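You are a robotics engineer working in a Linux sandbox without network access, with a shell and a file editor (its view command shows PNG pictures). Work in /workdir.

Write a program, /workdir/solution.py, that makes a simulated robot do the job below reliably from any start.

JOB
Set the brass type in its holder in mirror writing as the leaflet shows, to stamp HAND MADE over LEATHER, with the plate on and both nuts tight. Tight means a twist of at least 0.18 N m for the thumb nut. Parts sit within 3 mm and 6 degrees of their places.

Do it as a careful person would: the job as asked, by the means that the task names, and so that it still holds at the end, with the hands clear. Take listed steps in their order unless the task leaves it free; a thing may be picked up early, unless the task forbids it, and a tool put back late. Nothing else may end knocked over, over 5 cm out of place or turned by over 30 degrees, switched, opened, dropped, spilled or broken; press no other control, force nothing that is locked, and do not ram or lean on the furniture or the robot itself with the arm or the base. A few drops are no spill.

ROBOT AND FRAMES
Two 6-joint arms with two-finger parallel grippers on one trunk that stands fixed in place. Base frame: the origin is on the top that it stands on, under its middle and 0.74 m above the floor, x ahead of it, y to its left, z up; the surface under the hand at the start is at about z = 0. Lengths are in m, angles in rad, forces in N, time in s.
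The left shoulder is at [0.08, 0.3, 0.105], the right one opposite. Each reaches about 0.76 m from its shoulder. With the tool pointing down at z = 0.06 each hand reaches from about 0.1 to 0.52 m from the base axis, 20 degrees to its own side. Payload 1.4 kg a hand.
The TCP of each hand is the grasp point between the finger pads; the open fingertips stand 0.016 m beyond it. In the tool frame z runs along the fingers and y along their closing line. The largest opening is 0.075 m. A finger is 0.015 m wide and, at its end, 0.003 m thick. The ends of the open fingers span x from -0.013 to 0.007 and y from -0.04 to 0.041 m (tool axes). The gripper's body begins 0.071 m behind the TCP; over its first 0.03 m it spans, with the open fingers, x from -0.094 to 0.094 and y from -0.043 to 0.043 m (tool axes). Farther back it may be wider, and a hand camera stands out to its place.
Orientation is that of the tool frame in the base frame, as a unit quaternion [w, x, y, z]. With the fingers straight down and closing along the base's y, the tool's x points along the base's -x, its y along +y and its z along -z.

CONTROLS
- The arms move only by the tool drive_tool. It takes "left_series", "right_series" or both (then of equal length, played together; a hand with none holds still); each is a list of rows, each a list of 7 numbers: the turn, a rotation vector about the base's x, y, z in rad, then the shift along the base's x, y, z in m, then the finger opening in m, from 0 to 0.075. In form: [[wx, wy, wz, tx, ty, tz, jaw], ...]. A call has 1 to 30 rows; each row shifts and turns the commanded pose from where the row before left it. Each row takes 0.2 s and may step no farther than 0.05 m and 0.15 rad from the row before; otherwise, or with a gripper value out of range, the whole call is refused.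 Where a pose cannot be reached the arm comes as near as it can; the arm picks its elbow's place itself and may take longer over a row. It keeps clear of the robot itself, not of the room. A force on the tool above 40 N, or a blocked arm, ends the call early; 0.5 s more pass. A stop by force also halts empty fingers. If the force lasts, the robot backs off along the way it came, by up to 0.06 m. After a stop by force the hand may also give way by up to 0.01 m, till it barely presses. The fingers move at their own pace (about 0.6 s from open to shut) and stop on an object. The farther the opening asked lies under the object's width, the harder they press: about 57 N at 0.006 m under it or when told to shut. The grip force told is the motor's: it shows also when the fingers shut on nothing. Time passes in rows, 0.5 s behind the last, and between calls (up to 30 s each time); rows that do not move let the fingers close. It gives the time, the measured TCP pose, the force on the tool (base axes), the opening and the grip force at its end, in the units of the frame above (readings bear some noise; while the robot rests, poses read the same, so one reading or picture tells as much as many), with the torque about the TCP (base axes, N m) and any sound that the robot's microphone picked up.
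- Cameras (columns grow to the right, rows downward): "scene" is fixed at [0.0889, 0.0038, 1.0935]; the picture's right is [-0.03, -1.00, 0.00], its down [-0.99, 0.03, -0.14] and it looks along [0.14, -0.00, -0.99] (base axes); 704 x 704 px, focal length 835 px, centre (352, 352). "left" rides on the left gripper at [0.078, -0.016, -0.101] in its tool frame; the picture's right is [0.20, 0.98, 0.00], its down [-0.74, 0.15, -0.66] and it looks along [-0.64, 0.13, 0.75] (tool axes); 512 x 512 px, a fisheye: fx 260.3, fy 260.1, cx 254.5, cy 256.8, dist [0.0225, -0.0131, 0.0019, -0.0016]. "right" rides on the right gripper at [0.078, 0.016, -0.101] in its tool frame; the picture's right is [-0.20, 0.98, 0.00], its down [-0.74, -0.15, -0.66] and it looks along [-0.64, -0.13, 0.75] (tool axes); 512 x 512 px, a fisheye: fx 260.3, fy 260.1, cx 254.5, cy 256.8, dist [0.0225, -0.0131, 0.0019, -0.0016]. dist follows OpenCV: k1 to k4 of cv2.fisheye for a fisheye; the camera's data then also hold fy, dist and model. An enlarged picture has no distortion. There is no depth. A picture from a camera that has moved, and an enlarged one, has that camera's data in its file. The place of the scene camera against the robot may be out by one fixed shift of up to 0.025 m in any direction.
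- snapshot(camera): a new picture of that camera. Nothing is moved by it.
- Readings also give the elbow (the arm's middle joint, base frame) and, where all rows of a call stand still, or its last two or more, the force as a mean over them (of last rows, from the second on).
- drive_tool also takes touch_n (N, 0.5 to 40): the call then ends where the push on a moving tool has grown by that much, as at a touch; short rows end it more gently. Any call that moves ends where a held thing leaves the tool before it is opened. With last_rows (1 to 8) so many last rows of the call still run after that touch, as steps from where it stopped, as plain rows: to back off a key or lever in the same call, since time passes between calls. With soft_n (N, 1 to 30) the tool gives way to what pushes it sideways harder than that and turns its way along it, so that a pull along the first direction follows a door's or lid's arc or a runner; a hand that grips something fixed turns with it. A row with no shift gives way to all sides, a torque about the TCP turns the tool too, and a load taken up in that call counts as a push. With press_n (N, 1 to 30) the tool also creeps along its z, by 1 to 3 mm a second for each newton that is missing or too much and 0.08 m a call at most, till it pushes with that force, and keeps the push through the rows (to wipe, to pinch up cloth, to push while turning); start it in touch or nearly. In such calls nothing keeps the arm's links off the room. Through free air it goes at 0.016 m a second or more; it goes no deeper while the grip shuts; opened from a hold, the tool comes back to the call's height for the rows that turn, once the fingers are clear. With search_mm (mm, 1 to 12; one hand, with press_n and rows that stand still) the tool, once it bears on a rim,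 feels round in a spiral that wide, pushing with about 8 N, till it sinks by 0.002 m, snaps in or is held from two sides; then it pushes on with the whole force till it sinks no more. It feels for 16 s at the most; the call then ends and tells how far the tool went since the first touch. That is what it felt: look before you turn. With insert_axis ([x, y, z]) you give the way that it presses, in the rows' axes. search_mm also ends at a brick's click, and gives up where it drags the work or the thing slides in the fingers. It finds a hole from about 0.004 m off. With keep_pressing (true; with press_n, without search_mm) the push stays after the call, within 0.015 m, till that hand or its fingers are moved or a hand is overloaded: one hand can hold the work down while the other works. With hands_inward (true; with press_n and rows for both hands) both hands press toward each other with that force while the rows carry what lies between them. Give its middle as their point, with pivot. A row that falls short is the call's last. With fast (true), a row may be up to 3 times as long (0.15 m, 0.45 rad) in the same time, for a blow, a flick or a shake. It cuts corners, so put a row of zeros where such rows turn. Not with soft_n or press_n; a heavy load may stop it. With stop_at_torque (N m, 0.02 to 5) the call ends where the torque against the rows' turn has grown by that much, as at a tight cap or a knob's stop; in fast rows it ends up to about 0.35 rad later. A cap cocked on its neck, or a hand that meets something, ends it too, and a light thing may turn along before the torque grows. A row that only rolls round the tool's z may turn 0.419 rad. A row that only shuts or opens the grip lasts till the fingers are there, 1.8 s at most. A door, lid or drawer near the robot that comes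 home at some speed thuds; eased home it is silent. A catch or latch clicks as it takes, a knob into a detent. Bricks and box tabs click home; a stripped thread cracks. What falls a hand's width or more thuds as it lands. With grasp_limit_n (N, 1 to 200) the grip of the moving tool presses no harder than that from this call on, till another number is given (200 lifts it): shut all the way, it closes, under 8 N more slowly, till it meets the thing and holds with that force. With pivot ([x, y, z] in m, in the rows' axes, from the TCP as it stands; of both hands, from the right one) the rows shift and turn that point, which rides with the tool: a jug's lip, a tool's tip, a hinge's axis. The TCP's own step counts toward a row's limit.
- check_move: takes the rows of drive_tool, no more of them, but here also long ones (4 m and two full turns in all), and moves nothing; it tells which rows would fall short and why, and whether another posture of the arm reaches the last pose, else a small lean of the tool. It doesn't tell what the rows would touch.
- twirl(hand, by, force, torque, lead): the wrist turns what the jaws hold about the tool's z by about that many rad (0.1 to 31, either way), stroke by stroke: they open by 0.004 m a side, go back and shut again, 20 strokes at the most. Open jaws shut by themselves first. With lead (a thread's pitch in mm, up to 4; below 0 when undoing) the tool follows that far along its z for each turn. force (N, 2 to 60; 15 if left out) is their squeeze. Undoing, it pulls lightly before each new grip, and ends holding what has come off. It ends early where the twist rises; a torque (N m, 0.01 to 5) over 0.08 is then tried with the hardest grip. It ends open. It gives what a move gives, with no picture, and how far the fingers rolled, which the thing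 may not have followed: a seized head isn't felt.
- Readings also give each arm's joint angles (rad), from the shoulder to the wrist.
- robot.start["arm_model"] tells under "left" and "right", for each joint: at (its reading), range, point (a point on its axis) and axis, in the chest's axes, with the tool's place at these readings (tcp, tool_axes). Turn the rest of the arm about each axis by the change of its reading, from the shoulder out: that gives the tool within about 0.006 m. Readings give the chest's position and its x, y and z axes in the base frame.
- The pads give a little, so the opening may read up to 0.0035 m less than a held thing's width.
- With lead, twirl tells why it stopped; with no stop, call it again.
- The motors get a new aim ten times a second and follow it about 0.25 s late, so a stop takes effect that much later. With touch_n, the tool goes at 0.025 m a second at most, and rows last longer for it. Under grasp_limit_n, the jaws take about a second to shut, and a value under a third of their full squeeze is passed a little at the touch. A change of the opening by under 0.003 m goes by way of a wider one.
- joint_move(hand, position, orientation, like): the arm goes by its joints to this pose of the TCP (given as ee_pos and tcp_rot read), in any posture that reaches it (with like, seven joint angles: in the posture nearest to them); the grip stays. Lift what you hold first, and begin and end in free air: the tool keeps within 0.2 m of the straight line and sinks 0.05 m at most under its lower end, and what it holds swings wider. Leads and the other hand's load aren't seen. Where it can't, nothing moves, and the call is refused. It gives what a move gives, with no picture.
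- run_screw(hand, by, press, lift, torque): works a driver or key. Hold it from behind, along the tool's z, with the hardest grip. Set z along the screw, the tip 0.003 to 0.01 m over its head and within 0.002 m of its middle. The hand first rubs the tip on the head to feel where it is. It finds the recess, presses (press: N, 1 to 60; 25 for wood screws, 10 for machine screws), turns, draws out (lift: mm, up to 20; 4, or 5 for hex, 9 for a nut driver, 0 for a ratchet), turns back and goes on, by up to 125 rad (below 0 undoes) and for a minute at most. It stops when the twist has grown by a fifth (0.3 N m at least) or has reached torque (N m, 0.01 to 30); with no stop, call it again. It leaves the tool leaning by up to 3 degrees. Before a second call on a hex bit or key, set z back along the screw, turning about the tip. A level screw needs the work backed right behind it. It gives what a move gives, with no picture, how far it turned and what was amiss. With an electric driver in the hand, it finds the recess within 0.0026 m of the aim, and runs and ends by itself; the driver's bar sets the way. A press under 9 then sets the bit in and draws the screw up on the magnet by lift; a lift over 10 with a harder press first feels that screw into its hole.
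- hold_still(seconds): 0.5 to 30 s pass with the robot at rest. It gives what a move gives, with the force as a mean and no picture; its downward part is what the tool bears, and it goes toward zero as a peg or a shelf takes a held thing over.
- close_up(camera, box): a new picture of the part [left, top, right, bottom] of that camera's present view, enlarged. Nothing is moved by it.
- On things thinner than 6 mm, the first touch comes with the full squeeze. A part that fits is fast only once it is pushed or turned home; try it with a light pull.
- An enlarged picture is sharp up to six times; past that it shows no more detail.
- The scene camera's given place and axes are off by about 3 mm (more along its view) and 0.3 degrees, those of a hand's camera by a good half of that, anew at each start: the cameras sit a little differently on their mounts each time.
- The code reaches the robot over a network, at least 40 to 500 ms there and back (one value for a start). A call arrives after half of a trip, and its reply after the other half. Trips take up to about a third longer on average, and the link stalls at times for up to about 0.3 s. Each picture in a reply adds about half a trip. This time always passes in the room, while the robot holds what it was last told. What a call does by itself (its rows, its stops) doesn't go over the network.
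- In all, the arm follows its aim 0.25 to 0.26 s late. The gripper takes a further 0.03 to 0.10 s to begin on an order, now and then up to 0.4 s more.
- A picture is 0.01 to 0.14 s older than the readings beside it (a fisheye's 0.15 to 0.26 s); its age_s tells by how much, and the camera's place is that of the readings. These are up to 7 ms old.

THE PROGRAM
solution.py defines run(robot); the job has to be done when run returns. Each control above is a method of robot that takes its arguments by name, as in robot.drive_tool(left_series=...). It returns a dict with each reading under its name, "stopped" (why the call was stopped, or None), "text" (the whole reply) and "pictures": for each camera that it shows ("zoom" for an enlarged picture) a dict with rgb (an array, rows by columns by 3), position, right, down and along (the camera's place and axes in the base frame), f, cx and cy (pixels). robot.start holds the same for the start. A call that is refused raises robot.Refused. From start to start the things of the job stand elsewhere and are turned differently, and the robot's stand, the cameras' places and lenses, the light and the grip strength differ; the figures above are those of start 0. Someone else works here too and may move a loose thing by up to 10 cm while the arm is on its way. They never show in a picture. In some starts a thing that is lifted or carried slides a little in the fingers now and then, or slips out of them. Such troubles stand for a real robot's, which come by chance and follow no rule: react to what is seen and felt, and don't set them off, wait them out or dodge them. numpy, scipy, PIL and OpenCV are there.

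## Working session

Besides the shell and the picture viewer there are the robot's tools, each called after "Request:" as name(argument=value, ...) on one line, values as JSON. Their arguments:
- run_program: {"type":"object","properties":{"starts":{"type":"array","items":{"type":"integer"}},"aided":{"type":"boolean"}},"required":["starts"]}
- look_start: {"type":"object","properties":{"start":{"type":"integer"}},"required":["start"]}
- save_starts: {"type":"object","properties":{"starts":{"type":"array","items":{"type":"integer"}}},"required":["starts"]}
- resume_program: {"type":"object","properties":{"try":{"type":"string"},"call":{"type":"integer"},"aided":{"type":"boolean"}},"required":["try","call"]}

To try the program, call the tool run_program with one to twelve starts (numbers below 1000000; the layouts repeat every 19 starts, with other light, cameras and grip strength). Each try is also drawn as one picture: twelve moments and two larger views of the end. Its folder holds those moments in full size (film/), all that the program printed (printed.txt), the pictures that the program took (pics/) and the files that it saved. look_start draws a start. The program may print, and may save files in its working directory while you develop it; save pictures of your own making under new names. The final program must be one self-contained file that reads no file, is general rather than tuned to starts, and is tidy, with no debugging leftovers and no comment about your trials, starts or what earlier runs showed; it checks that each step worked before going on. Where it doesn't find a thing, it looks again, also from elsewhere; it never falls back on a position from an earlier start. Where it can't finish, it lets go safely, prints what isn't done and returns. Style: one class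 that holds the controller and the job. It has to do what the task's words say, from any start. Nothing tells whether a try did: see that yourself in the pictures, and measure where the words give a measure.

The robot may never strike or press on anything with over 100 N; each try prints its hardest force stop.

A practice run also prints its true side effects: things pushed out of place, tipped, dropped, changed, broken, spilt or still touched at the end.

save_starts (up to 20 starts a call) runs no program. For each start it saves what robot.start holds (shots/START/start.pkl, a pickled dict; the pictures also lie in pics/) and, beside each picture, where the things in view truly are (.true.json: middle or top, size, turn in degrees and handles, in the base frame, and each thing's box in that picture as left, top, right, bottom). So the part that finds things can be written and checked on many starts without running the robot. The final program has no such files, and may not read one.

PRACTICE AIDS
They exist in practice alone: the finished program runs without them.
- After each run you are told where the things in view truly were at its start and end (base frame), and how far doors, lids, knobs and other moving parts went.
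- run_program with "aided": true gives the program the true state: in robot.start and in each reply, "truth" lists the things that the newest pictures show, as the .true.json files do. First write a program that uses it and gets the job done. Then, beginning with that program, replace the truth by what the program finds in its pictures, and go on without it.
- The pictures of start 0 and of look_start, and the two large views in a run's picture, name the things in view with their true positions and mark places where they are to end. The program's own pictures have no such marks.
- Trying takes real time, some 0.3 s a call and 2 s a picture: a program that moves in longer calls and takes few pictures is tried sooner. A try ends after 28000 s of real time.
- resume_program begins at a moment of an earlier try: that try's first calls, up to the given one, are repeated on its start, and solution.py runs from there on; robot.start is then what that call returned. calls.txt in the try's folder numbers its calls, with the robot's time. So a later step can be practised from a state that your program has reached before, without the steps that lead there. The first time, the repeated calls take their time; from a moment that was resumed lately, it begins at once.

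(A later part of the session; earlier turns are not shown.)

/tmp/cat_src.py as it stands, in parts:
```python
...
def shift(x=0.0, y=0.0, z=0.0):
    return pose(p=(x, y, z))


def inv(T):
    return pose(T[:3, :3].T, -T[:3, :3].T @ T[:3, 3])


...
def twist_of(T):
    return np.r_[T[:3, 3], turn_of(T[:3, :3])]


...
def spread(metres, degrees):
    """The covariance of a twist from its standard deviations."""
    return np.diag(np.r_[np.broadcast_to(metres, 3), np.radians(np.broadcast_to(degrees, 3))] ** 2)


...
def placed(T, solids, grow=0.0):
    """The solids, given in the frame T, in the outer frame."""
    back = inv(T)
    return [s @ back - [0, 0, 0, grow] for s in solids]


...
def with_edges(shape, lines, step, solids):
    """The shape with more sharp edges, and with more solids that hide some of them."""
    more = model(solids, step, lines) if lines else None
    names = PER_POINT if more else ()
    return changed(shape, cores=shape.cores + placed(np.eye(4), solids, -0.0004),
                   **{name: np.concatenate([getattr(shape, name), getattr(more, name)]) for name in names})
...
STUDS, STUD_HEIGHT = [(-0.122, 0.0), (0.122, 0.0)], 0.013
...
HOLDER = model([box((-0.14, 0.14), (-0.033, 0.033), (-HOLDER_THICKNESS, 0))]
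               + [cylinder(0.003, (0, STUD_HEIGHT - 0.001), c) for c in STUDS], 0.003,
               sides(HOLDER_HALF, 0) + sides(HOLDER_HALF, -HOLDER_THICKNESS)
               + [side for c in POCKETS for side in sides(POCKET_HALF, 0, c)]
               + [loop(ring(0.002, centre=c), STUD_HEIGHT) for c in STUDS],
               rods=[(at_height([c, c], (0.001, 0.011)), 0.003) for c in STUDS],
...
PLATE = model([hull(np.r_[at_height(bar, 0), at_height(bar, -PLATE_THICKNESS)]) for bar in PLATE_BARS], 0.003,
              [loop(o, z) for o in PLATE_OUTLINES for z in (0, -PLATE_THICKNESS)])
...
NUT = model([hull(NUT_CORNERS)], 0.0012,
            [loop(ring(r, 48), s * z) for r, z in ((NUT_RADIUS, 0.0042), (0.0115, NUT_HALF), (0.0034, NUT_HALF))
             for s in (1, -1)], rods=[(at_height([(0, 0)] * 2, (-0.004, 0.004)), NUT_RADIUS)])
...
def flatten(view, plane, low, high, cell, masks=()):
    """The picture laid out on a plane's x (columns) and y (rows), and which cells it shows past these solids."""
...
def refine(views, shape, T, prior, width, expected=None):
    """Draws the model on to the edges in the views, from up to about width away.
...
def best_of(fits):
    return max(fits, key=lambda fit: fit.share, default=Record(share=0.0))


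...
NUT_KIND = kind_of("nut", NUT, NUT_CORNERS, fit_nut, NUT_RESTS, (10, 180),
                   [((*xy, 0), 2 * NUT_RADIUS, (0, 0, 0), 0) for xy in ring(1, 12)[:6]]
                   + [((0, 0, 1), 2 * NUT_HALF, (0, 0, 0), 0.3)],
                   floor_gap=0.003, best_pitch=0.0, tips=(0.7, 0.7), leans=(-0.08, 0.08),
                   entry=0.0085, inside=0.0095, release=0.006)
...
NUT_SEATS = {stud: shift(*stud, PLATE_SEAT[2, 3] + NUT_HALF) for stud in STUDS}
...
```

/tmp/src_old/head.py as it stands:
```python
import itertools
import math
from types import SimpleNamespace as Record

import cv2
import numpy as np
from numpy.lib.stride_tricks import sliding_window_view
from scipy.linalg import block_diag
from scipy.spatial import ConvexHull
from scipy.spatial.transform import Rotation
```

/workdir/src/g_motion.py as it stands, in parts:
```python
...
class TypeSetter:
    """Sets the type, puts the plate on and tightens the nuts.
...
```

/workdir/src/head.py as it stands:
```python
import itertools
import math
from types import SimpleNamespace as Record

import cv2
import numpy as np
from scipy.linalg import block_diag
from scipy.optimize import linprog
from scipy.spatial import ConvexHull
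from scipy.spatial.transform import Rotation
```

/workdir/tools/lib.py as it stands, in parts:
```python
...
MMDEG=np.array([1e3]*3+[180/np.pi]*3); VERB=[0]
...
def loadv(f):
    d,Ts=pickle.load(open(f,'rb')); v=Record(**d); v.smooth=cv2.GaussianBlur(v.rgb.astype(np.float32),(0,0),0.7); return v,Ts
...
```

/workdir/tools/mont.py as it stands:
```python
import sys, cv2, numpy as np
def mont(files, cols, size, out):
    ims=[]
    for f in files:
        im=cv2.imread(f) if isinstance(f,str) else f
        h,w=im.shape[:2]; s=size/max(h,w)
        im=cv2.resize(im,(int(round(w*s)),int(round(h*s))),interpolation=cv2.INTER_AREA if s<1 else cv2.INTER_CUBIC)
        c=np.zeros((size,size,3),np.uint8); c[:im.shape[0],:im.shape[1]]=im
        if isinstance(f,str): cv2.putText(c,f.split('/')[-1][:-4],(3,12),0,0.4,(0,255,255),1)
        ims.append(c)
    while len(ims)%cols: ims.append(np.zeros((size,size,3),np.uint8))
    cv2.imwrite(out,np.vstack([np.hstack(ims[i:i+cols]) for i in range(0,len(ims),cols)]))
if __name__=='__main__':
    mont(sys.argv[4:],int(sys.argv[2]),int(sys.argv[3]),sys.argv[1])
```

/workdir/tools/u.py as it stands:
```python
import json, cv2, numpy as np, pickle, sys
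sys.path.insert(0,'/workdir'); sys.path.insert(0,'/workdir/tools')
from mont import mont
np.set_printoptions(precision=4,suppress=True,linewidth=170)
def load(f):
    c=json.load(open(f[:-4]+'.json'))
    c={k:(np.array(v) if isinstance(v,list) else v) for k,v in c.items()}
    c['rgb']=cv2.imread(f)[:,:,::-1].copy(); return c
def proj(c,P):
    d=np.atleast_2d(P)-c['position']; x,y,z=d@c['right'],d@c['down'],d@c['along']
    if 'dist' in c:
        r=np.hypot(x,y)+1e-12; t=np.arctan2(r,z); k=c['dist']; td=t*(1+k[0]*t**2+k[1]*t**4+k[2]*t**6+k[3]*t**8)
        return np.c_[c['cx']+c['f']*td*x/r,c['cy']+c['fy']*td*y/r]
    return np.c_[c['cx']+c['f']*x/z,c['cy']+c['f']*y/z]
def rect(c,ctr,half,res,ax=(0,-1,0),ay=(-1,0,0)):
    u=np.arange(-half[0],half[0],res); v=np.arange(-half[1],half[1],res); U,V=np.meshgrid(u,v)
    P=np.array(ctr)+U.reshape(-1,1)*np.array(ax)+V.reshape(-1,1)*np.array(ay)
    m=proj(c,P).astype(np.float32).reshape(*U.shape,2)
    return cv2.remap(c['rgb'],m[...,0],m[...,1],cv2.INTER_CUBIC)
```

View /tmp/m.png

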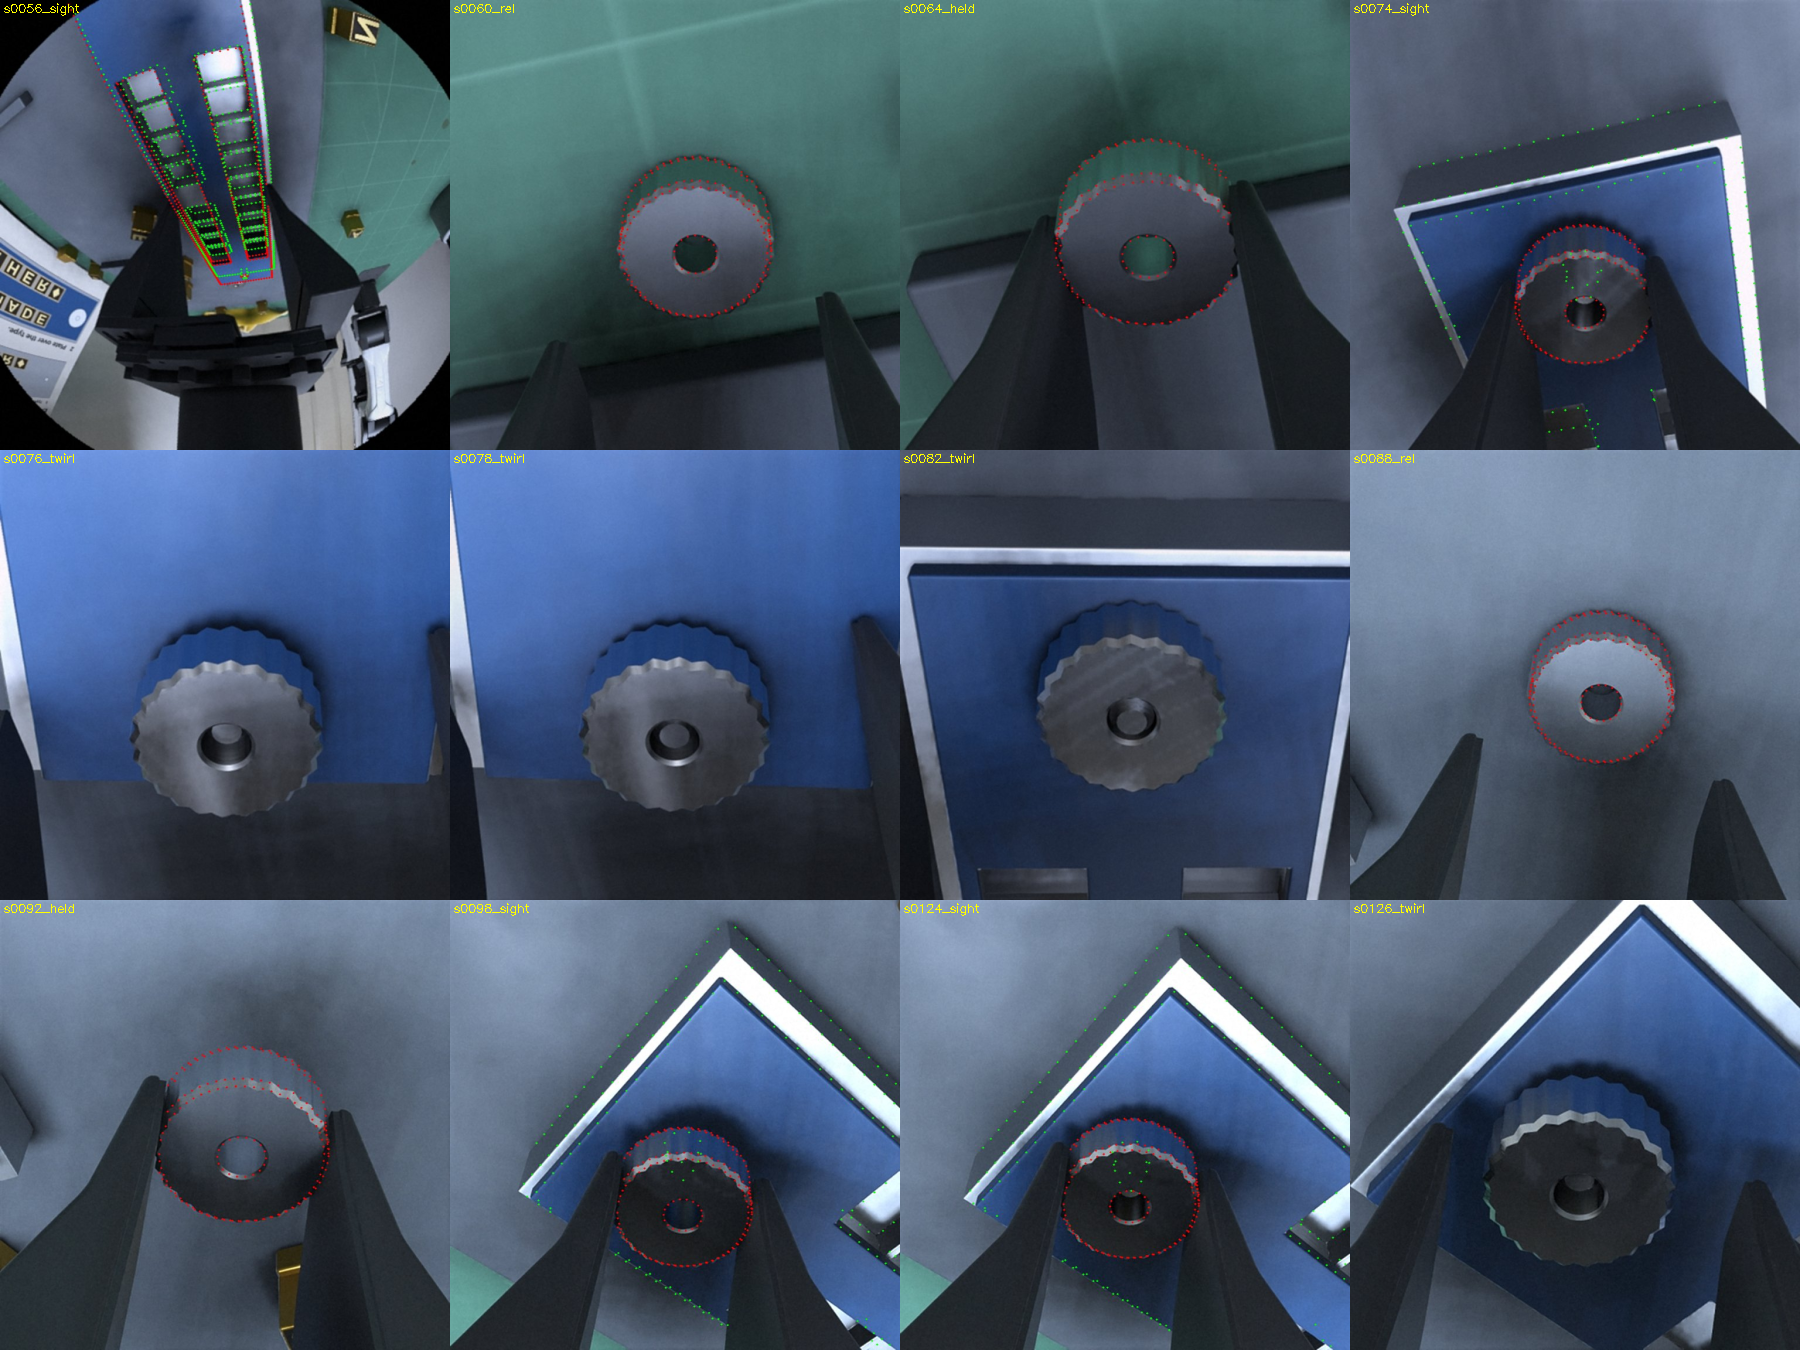

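```bash
cd /workdir && cat > /tmp/n1.py <<'E'
exec(open('/workdir/tools/lib.py').read())
st=pickle.load(open('runs/016_start0/state0040.pkl','rb')); H0=st['holder']
job=TypeSetter.__new__(TypeSetter); job.filled=set(); job.plate_on=True; job.nuts_on={}
ims=[]
for n,stud in ((76,1),(78,1),(80,1),(82,1),(126,0),(128,0)):
    v,_=loadv('runs/017_start0/v%04d_twirl.pkl'%n)
    shape=with_edges(HOLDER,[],.003,placed(shift(z=.004),PLATE.solids)+placed(NUT_SEATS[STUDS[stud]],[NUT_KIND.box],.004))
    f=refine([v],shape,H0,spread(.001,.15),.001); H=f.pose
    C=H@shift(*STUDS[stud])
    best=best_of(refine([v],NUT,C@shift(z=z),spread((.0001,.0001,.003),.2),.001) for z in np.arange(.008,.02,.001))
    print(n,'holder',round(f.share,2),f.count,(twist_of(inv(H0)@H)*MMDEG).round(1),'nut',round(best.share,2),(twist_of(inv(C)@best.pose)*MMDEG).round(1))
    if n in(82,126):
        z=(inv(C)@best.pose)[2,3]+.005
        im,_=flatten(v,C@shift(z=z),(-.02,-.02),(.02,.02),.00005); im=(255*(im[:,:,::-1]/255.)**.6).astype(np.uint8).copy()
        for r in (3,3.5,11.5,12.5): cv2.circle(im,(400,400),int(r*20),(0,0,255),1)
        ims.append(im)
cv2.imwrite('/tmp/m.png',np.hstack(ims))
E
python3 /tmp/n1.py
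```

```text
76 holder 0.0 0 [0. 0. 0. 0. 0. 0.] nut 0.5 [ 0.   0.  12.1 -0.   0.   0. ]
78 holder 0.0 0 [0. 0. 0. 0. 0. 0.] nut 0.44 [ 0.   0.  18.5 -0.  -0.  -0. ]
80 holder 0.0 0 [0. 0. 0. 0. 0. 0.] nut 0.55 [ 0.  -0.   9.5  0.   0.   0. ]
82 holder 0.9 59 [ 0.5 -0.1 -0.2 -0.  -0.  -0. ] nut 0.61 [ 0.  -0.1  8.4  0.  -0.   0. ]
126 holder 0.74 58 [ 0.   0.2 -0.4  0.  -0.   0. ] nut 0.52 [ 0.   0.  17.2 -0.  -0.  -0. ]
128 holder 0.74 60 [ 0.  -0.5 -0.6  0.  -0.   0. ] nut 0.54 [-0.1 -0.1  9.4  0.   0.  -0. ]
```

View /tmp/m.png

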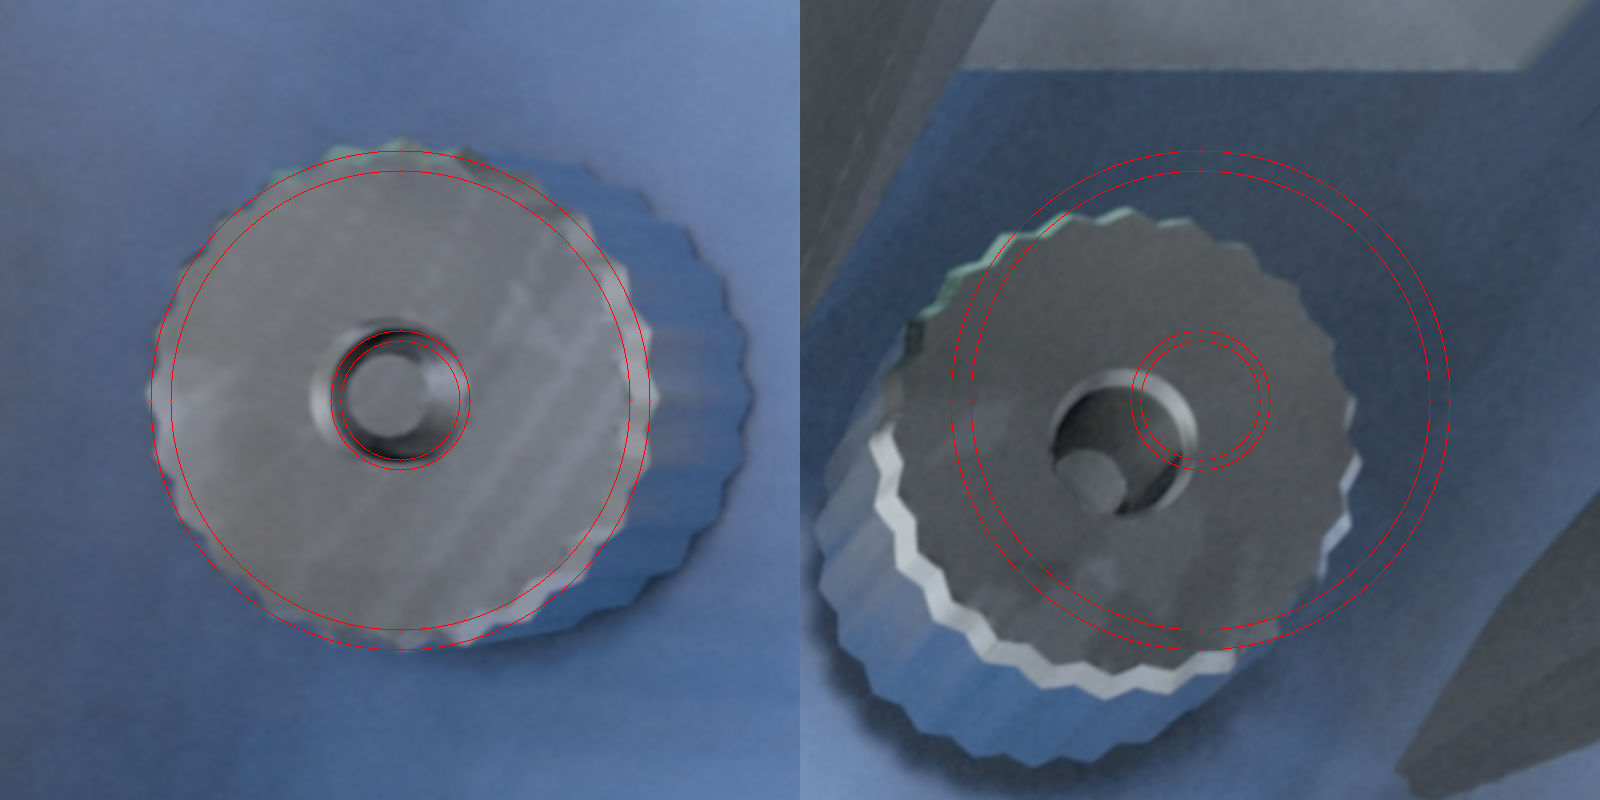

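```bash
cd /workdir; wc -l src/*.py dev/*.py tools/*; cat src/head.py src/a_geom.py src/b_parts.py
```

```text
   220 src/a_geom.py
    83 src/b_parts.py
   201 src/c_vision.py
   100 src/d_arm.py
   218 src/e_find.py
   146 src/f_hand.py
   195 src/g_motion.py
   294 src/h_look.py
    12 src/head.py
   114 src/i_plan.py
   234 src/j_job.py
    17 dev/collect.py
     4 dev/few.py
    27 dev/fric.py
    48 dev/notes.py
     7 dev/nuts.py
     7 dev/pieces.py
    25 dev/srch.py
     1 dev/state.py
     6 tools/build.sh
     8 tools/ed.py
    36 tools/lib.py
    14 tools/mont.py
    17 tools/p1.py
    47 tools/p2.py
     7 tools/state.py
    19 tools/u.py
  2107 total
import itertools
import math
from types import SimpleNamespace as Record

import cv2
import numpy as np
from scipy.linalg import block_diag
from scipy.optimize import linprog
from scipy.spatial import ConvexHull
from scipy.spatial.transform import Rotation


# ---------------------------------------------------------------- frames and solids

UP = np.array([0.0, 0.0, 1.0])
DOWN = np.diag([-1.0, 1.0, -1.0])       # the tool with its fingers straight down


def changed(record, **fields):
    return Record(**{**vars(record), **fields})


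def turn(vector):
    return cv2.Rodrigues(np.asarray(vector, float))[0]


def turn_of(R):
    return Rotation.from_matrix(R).as_rotvec()


def rx(a):
    c, s = math.cos(a), math.sin(a)
    return np.array([[1, 0, 0], [0, c, -s], [0, s, c]])


def ry(a):
    c, s = math.cos(a), math.sin(a)
    return np.array([[c, 0, s], [0, 1, 0], [-s, 0, c]])


def rz(a):
    c, s = math.cos(a), math.sin(a)
    return np.array([[c, -s, 0], [s, c, 0], [0, 0, 1]])


def pose(R=np.eye(3), p=(0, 0, 0)):
    T = np.eye(4)
    T[:3, :3], T[:3, 3] = R, p
    return T


def shift(x=0.0, y=0.0, z=0.0):
    return pose(p=(x, y, z))


def inv(T):
    return pose(T[:3, :3].T, -T[:3, :3].T @ T[:3, 3])


def apply(T, points):
    return np.asarray(points) @ T[:3, :3].T + T[:3, 3]


def twist(x):
    """The pose for a small shift and turn, six numbers."""
    return pose(turn(x[3:]), x[:3])


def twist_of(T):
    return np.r_[T[:3, 3], turn_of(T[:3, :3])]


def adjoint(T):
    """Carries a twist given in the frame T out into the frame that T is given in."""
    R, A = T[:3, :3], np.zeros((6, 6))
    A[:3, :3] = A[3:, 3:] = R
    A[:3, 3:] = np.cross(T[:3, 3], R.T).T
    return A


def spread(metres, degrees):
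    """The covariance of a twist from its standard deviations."""
    return np.diag(np.r_[np.broadcast_to(metres, 3), np.radians(np.broadcast_to(degrees, 3))] ** 2)


def unit(v):
    return v / (np.linalg.norm(v, axis=-1, keepdims=True) + 1e-12)


def apart(A, B):
    return float(np.linalg.norm(A[:3, 3] - B[:3, 3]))


def angle(a, b):
    return math.acos(np.clip(np.dot(a, b), -1, 1))


def swing(a, b):
    """The least turn that takes the direction a to b."""
    return turn(unit(np.cross(a, b)) * angle(a, b))


def hull(corners):
    """A convex solid, as the rows (normal, offset) of its faces."""
    return np.unique(ConvexHull(np.asarray(corners, float)).equations.round(7), axis=0)


def box_corners(x, y, z):
    return np.array(list(itertools.product(x, y, z)), float)


def box(x, y, z):
    return np.c_[np.r_[-np.eye(3), np.eye(3)], [x[0], y[0], z[0], -x[1], -y[1], -z[1]]]


def ring(radius, n=24, centre=(0, 0)):
    a = np.arange(n) * 2 * np.pi / n
    return np.c_[radius * np.cos(a), radius * np.sin(a)] + centre


def rectangle(half, centre=(0, 0)):
    return np.array([(-1, -1), (1, -1), (1, 1), (-1, 1)]) * half + centre


def at_height(outline, z):
    return np.c_[outline, np.full(len(outline), z)]


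def cylinder(radius, z, centre=(0, 0)):
    return hull(np.vstack([at_height(ring(radius * 1.04, 8, centre), h) for h in z]))


def placed(T, solids, grow=0.0):
    """The solids, given in the frame T, in the outer frame."""
    back = inv(T)
    return [s @ back - [0, 0, 0, grow] for s in solids]


def distance(solids, points):
    """How far each point is from the nearest solid (below zero inside one)."""
    least = np.full(np.shape(points)[:-1], np.inf)
    for s in solids:
        least = np.minimum(least, (points @ s[:, :3].T + s[:, 3]).max(-1))
    return least


def stacked(solids):
    """Many solids in one array, for gaps."""
    faces = max(map(len, solids))
    return np.array([np.resize(s, (faces, 4)) for s in solids], np.float32).transpose(1, 0, 2).copy()


def gaps(stack, points):
    """Like distance, for a stack of solids."""
    return (stack @ np.c_[points, np.ones(len(points))].T.astype(np.float32)).max(0).min(0)


def hidden(solids, points, eye):
    """Which points have one of the solids between them and the eye."""
    out = np.zeros(len(points), bool)
    for s in solids:
        a = points @ s[:, :3].T + s[:, 3]
        b = s[:, :3] @ eye + s[:, 3] - a
        t = -a / np.where(abs(b) < 1e-12, 1e-12, b)
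        out |= np.where(b < 0, t, 0).max(1) < np.where(b >= 0, t, 1).min(1)
    return out


def loop(outline, z):
    return at_height(np.r_[outline, outline[:1]], z)


def sides(half, z, centre=(0, 0)):
    """The four sides of a rectangle, without its corners."""
    corners = loop(rectangle(half, centre), z)
    return [np.array([a, b]) + unit(np.array([b - a, a - b])) * 0.0008 for a, b in zip(corners, corners[1:])]


def edge_points(lines, step):
    """Points along the lines, with their directions and the number of the line that each is on."""
    points, along, owner = [], [], []
    for k, line in enumerate(lines):
        steps = np.diff(line, axis=0)
        ends = np.cumsum(np.linalg.norm(steps, axis=1))
        n = max(1, round(ends[-1] / step))
        s = (np.arange(n) + 0.5) / n * ends[-1]
        i = np.searchsorted(ends, s)
        along.append(unit(steps[i]))
        points.append(line[i + 1] - along[-1] * (ends[i] - s)[:, None])
        owner.append(np.full(n, k))
    return np.vstack(points), np.vstack(along), np.concatenate(owner)


def model(solids, step, sharp, blocks=(), radius=0.0, rods=(), sunk=(), openings=(), drawn=()):
    """The edges of a part.

    Blocks have edges rounded by the radius, rods (an axis and a radius) show their two outlines,
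    sunk edges show only through one of the openings at z = 0, and drawn ones only from well above.
    """
    rounded, middles = [], []
    for corners in (box_corners(*block) for block in blocks):
        for a, b in itertools.combinations(corners, 2):
            if (a != b).sum() == 1:
                rounded.append(np.array([a, b]) + unit(np.array([b - a, a - b])) * 0.001)
                middles.append(corners.mean(0))
    axes, radii = [axis for axis, _ in rods for _ in "+-"], [s * r for _, r in rods for s in (1, -1)]
    points, along, owner = edge_points([*rounded, *axes, *sharp, *sunk, *drawn], step)
    kind = np.searchsorted(np.cumsum([len(rounded), len(axes), len(sharp), len(sunk)]), owner, "right")
    bulge, k = np.zeros_like(points), kind == 0
    bulge[k] = radius * unit(np.sign(points[k] - np.reshape(middles, (-1, 3))[owner[k]]) * (along[k] == 0))
    aside = np.zeros((len(points), 1))
    aside[kind == 1, 0] = np.array(radii)[owner[kind == 1] - len(rounded)]
    shafts = [hull(np.r_[at_height(o, -1.0), at_height(o, 1.0)]) for o in openings]
    nearest = np.argmin([distance([s], points) for s in shafts], axis=0) if shafts else 0
    return Record(points=points - (math.sqrt(2) - 1) * bulge, along=along, bulge=bulge, aside=aside, solids=solids,
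                  cores=placed(np.eye(4), solids, -0.0004), shafts=shafts, shaft_of=np.where(kind == 3, nearest, -1),
                  drawn=kind == 4)


PER_POINT = ("points", "along", "bulge", "aside", "shaft_of", "drawn")


def without_edges(shape, unwanted):
    return changed(shape, **{name: getattr(shape, name)[~unwanted(shape.points)] for name in PER_POINT})


def with_edges(shape, lines, step, solids):
    """The shape with more sharp edges, and with more solids that hide some of them."""
    more = model(solids, step, lines) if lines else None
    names = PER_POINT if more else ()
    return changed(shape, cores=shape.cores + placed(np.eye(4), solids, -0.0004),
                   **{name: np.concatenate([getattr(shape, name), getattr(more, name)]) for name in names})
# ---------------------------------------------------------------- the parts

# The raised letters as seen from above, as outlines in tenths of a millimetre.
GLYPHS = {
    "A": ["-9 62 9 62 62 -62 36 -62 22 -28 -22 -28 -36 -62 -62 -62", "0 20 11 -5 -11 -5"],
    "B": ["44 62 0 62 -19 57 -30 45 -34 29 -30 15 -21 4 -36 -5 -44 -25 -39 -44 -24 -58 -5 -62 44 -62",
          "20 39 3 39 -7 33 -7 21 3 13 20 13", "20 -10 -5 -10 -16 -18 -16 -31 -5 -38 20 -38"],
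    "D": ["57 62 8 62 -20 56 -40 41 -52 21 -56 0 -52 -21 -40 -41 -20 -56 8 -62 57 -62",
          "33 39 5 39 -15 32 -27 16 -31 0 -27 -16 -15 -32 5 -39 33 -39"],
    "E": ["38 62 -38 62 -38 39 14 39 14 12 -35 12 -35 -11 14 -11 14 -39 -38 -39 -38 -62 38 -62"],
    "F": ["35 62 -35 62 -35 39 10 39 10 14 -35 14 -35 -9 10 -9 10 -62 35 -62"],
    "H": ["53 62 28 62 28 12 -28 12 -28 62 -53 62 -53 -62 -28 -62 -28 -11 28 -11 28 -62 53 -62"],
    "K": ["56 62 31 62 31 16 -11 62 -43 62 10 5 -56 -62 -19 -62 31 -8 31 -62 56 -62"],
    "L": ["38 62 13 62 13 -39 -38 -39 -38 -62 38 -62"],
    "M": ["60 62 35 62 0 18 -35 62 -60 62 -60 -62 -35 -62 -35 24 0 -19 35 24 35 -62 60 -62"],
    "N": ["57 62 36 62 -32 -20 -32 62 -57 62 -57 -62 -36 -62 32 20 32 -62 57 -62"],
    "R": ["49 62 10 62 -11 57 -23 43 -26 26 -21 8 -10 -3 -25 -21 -50 -62 -21 -62 0 -28 12 -15 24 -12 24 -62 49 -62",
          "24 39 8 38 -1 31 -1 20 8 12 24 11"],
    "T": ["53 62 -53 62 -53 39 -12 39 -12 -62 12 -62 12 39 53 39"],
    "*": ["0 63 -46 0 0 -63 46 0"]}
OUTLINES = {letter: [np.array(o.split(), float).reshape(-1, 2) * 0.965e-4 for o in outlines]
            for letter, outlines in GLYPHS.items()}

# A piece of type: the origin is in its middle, z points to its face and y to the letter's head.
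PIECE_BOTTOM, PIECE_FLANGE, PIECE_SHOULDER, PIECE_FACE = -0.0125, -0.0048, 0.01124, 0.0128
PIECE_BLOCKS = [((-0.00775, 0.00775), (-0.0097, 0.0097), (PIECE_BOTTOM, PIECE_FLANGE)),
                ((-0.0078, 0.0078), (-0.0078, 0.0078), (PIECE_FLANGE, PIECE_SHOULDER))]
PIECE_CORNERS = np.vstack([box_corners(*block) for block in PIECE_BLOCKS])
PIECES = {letter: without_edges(model([box(*block) for block in PIECE_BLOCKS], 0.001, [], PIECE_BLOCKS, 0.00062,
                                      drawn=sides((0.0071, 0.0071), PIECE_SHOULDER) + [loop(o, PIECE_FACE) for o in outlines]),
                                lambda p: (abs(p[:, 2] - PIECE_FLANGE) < 0.0005) & (abs(p[:, 1]) < 0.007) & (abs(p[:, 0]) > 0.007))
          for letter, outlines in {**OUTLINES, None: []}.items()}

# The holder: the origin is in the middle of its top, x runs along it and y toward the row with the gap.
ROWS = {0.017: "HAND MADE"[::-1], -0.017: "*LEATHER*"[::-1]}
POCKETS = {(0.019 * (k - 4), y): letter for y, row in ROWS.items() for k, letter in enumerate(row) if letter != " "}
POCKET_HALF, POCKET_DEPTH = (0.0085, 0.0105), 0.008
STUDS, STUD_HEIGHT = [(-0.122, 0.0), (0.122, 0.0)], 0.013
HOLDER_HALF, HOLDER_THICKNESS = (0.14, 0.033), 0.017
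HOLDER = model([box((-0.14, 0.14), (-0.033, 0.033), (-HOLDER_THICKNESS, 0))]
               + [cylinder(0.003, (0, STUD_HEIGHT - 0.001), c) for c in STUDS], 0.003,
               sides(HOLDER_HALF, 0) + sides(HOLDER_HALF, -HOLDER_THICKNESS)
               + [side for c in POCKETS for side in sides(POCKET_HALF, 0, c)]
               + [loop(ring(0.002, centre=c), STUD_HEIGHT) for c in STUDS],
               rods=[(at_height([c, c], (0.001, 0.011)), 0.003) for c in STUDS],
               sunk=[side for c in POCKETS for side in sides(POCKET_HALF, -POCKET_DEPTH, c)],
               openings=[rectangle(POCKET_HALF, c) for c in POCKETS])

MIDDLE_POCKET = model([], 0.001, sides(POCKET_HALF, 0, (0, -0.017))[::2])      # the row opposite has its gap here

# The plate: the origin is in the middle of its top.
PLATE_HALF, PLATE_THICKNESS, WINDOW_HALF = (0.138, 0.0292), 0.004, (0.0855, 0.00915)
PLATE_BARS = [rectangle((0.138, 0.00785))] + [r for s in (1, -1) for r in (rectangle((0.02625, 0.0292), (s * 0.11175, 0)),
                                                                           rectangle((0.138, 0.0015), (0, s * 0.0277)))]
PLATE_OUTLINES = [rectangle(PLATE_HALF)] + [rectangle(WINDOW_HALF, (0, y)) for y in ROWS] \
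    + [ring(0.0038, centre=c) for c in STUDS]
PLATE = model([hull(np.r_[at_height(bar, 0), at_height(bar, -PLATE_THICKNESS)]) for bar in PLATE_BARS], 0.003,
              [loop(o, z) for o in PLATE_OUTLINES for z in (0, -PLATE_THICKNESS)])

# A thumb nut: the origin is in its middle.
NUT_RADIUS, NUT_HALF = 0.0122, 0.005
NUT_CORNERS = np.vstack([at_height(ring(r), s * z) for r, z in ((NUT_RADIUS, 0.0042), (0.0115, NUT_HALF))
                         for s in (1, -1)])
NUT = model([hull(NUT_CORNERS)], 0.0012,
            [loop(ring(r, 48), s * z) for r, z in ((NUT_RADIUS, 0.0042), (0.0115, NUT_HALF), (0.0034, NUT_HALF))
             for s in (1, -1)], rods=[(at_height([(0, 0)] * 2, (-0.004, 0.004)), NUT_RADIUS)])

# The slab that the work lies on: the origin is in the middle of its top, x runs along it.
SLAB_HALF, SLAB_TOP = (0.349, 0.1243), 0.012
SLAB = model([box((-0.35, 0.35), (-0.125, 0.125), (-SLAB_TOP, 0))], 0.008, sides(SLAB_HALF, 0))
BARS = [box((x - 0.004, x + 0.004), (0.035, 0.115), (0, 0.011)) for x in (-0.1, 0.1)]     # the plate starts on these

# The leaflet's board: the origin is in the middle of its foot, x runs along the foot and y points behind it.
LEAFLET_LEAN = pose(rx(np.radians(-28)))
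LEAFLET_CORNERS = apply(LEAFLET_LEAN, box_corners((-0.21, 0.21), (0.001,), (0, 0.305)))
LEAFLET = model([hull(np.r_[LEAFLET_CORNERS, box_corners((-0.21, 0.21), (0.29,), (0,))])], 0.008,
                [apply(LEAFLET_LEAN @ pose(rx(np.pi / 2)), side)
                 for half, middle in (((0.21, 0.1525), 0.1525), ((0.19, 0.044), 0.076), ((0.19, 0.045), 0.207))
                 for side in sides(half, 0, (0, middle))])

# The ways in which the small parts can lie at rest.
PIECE_RESTS = [np.eye(3), ry(np.pi / 2), rx(np.radians(97)), rx(np.pi)]
NUT_RESTS = [np.eye(3), rx(np.pi / 2)]
```

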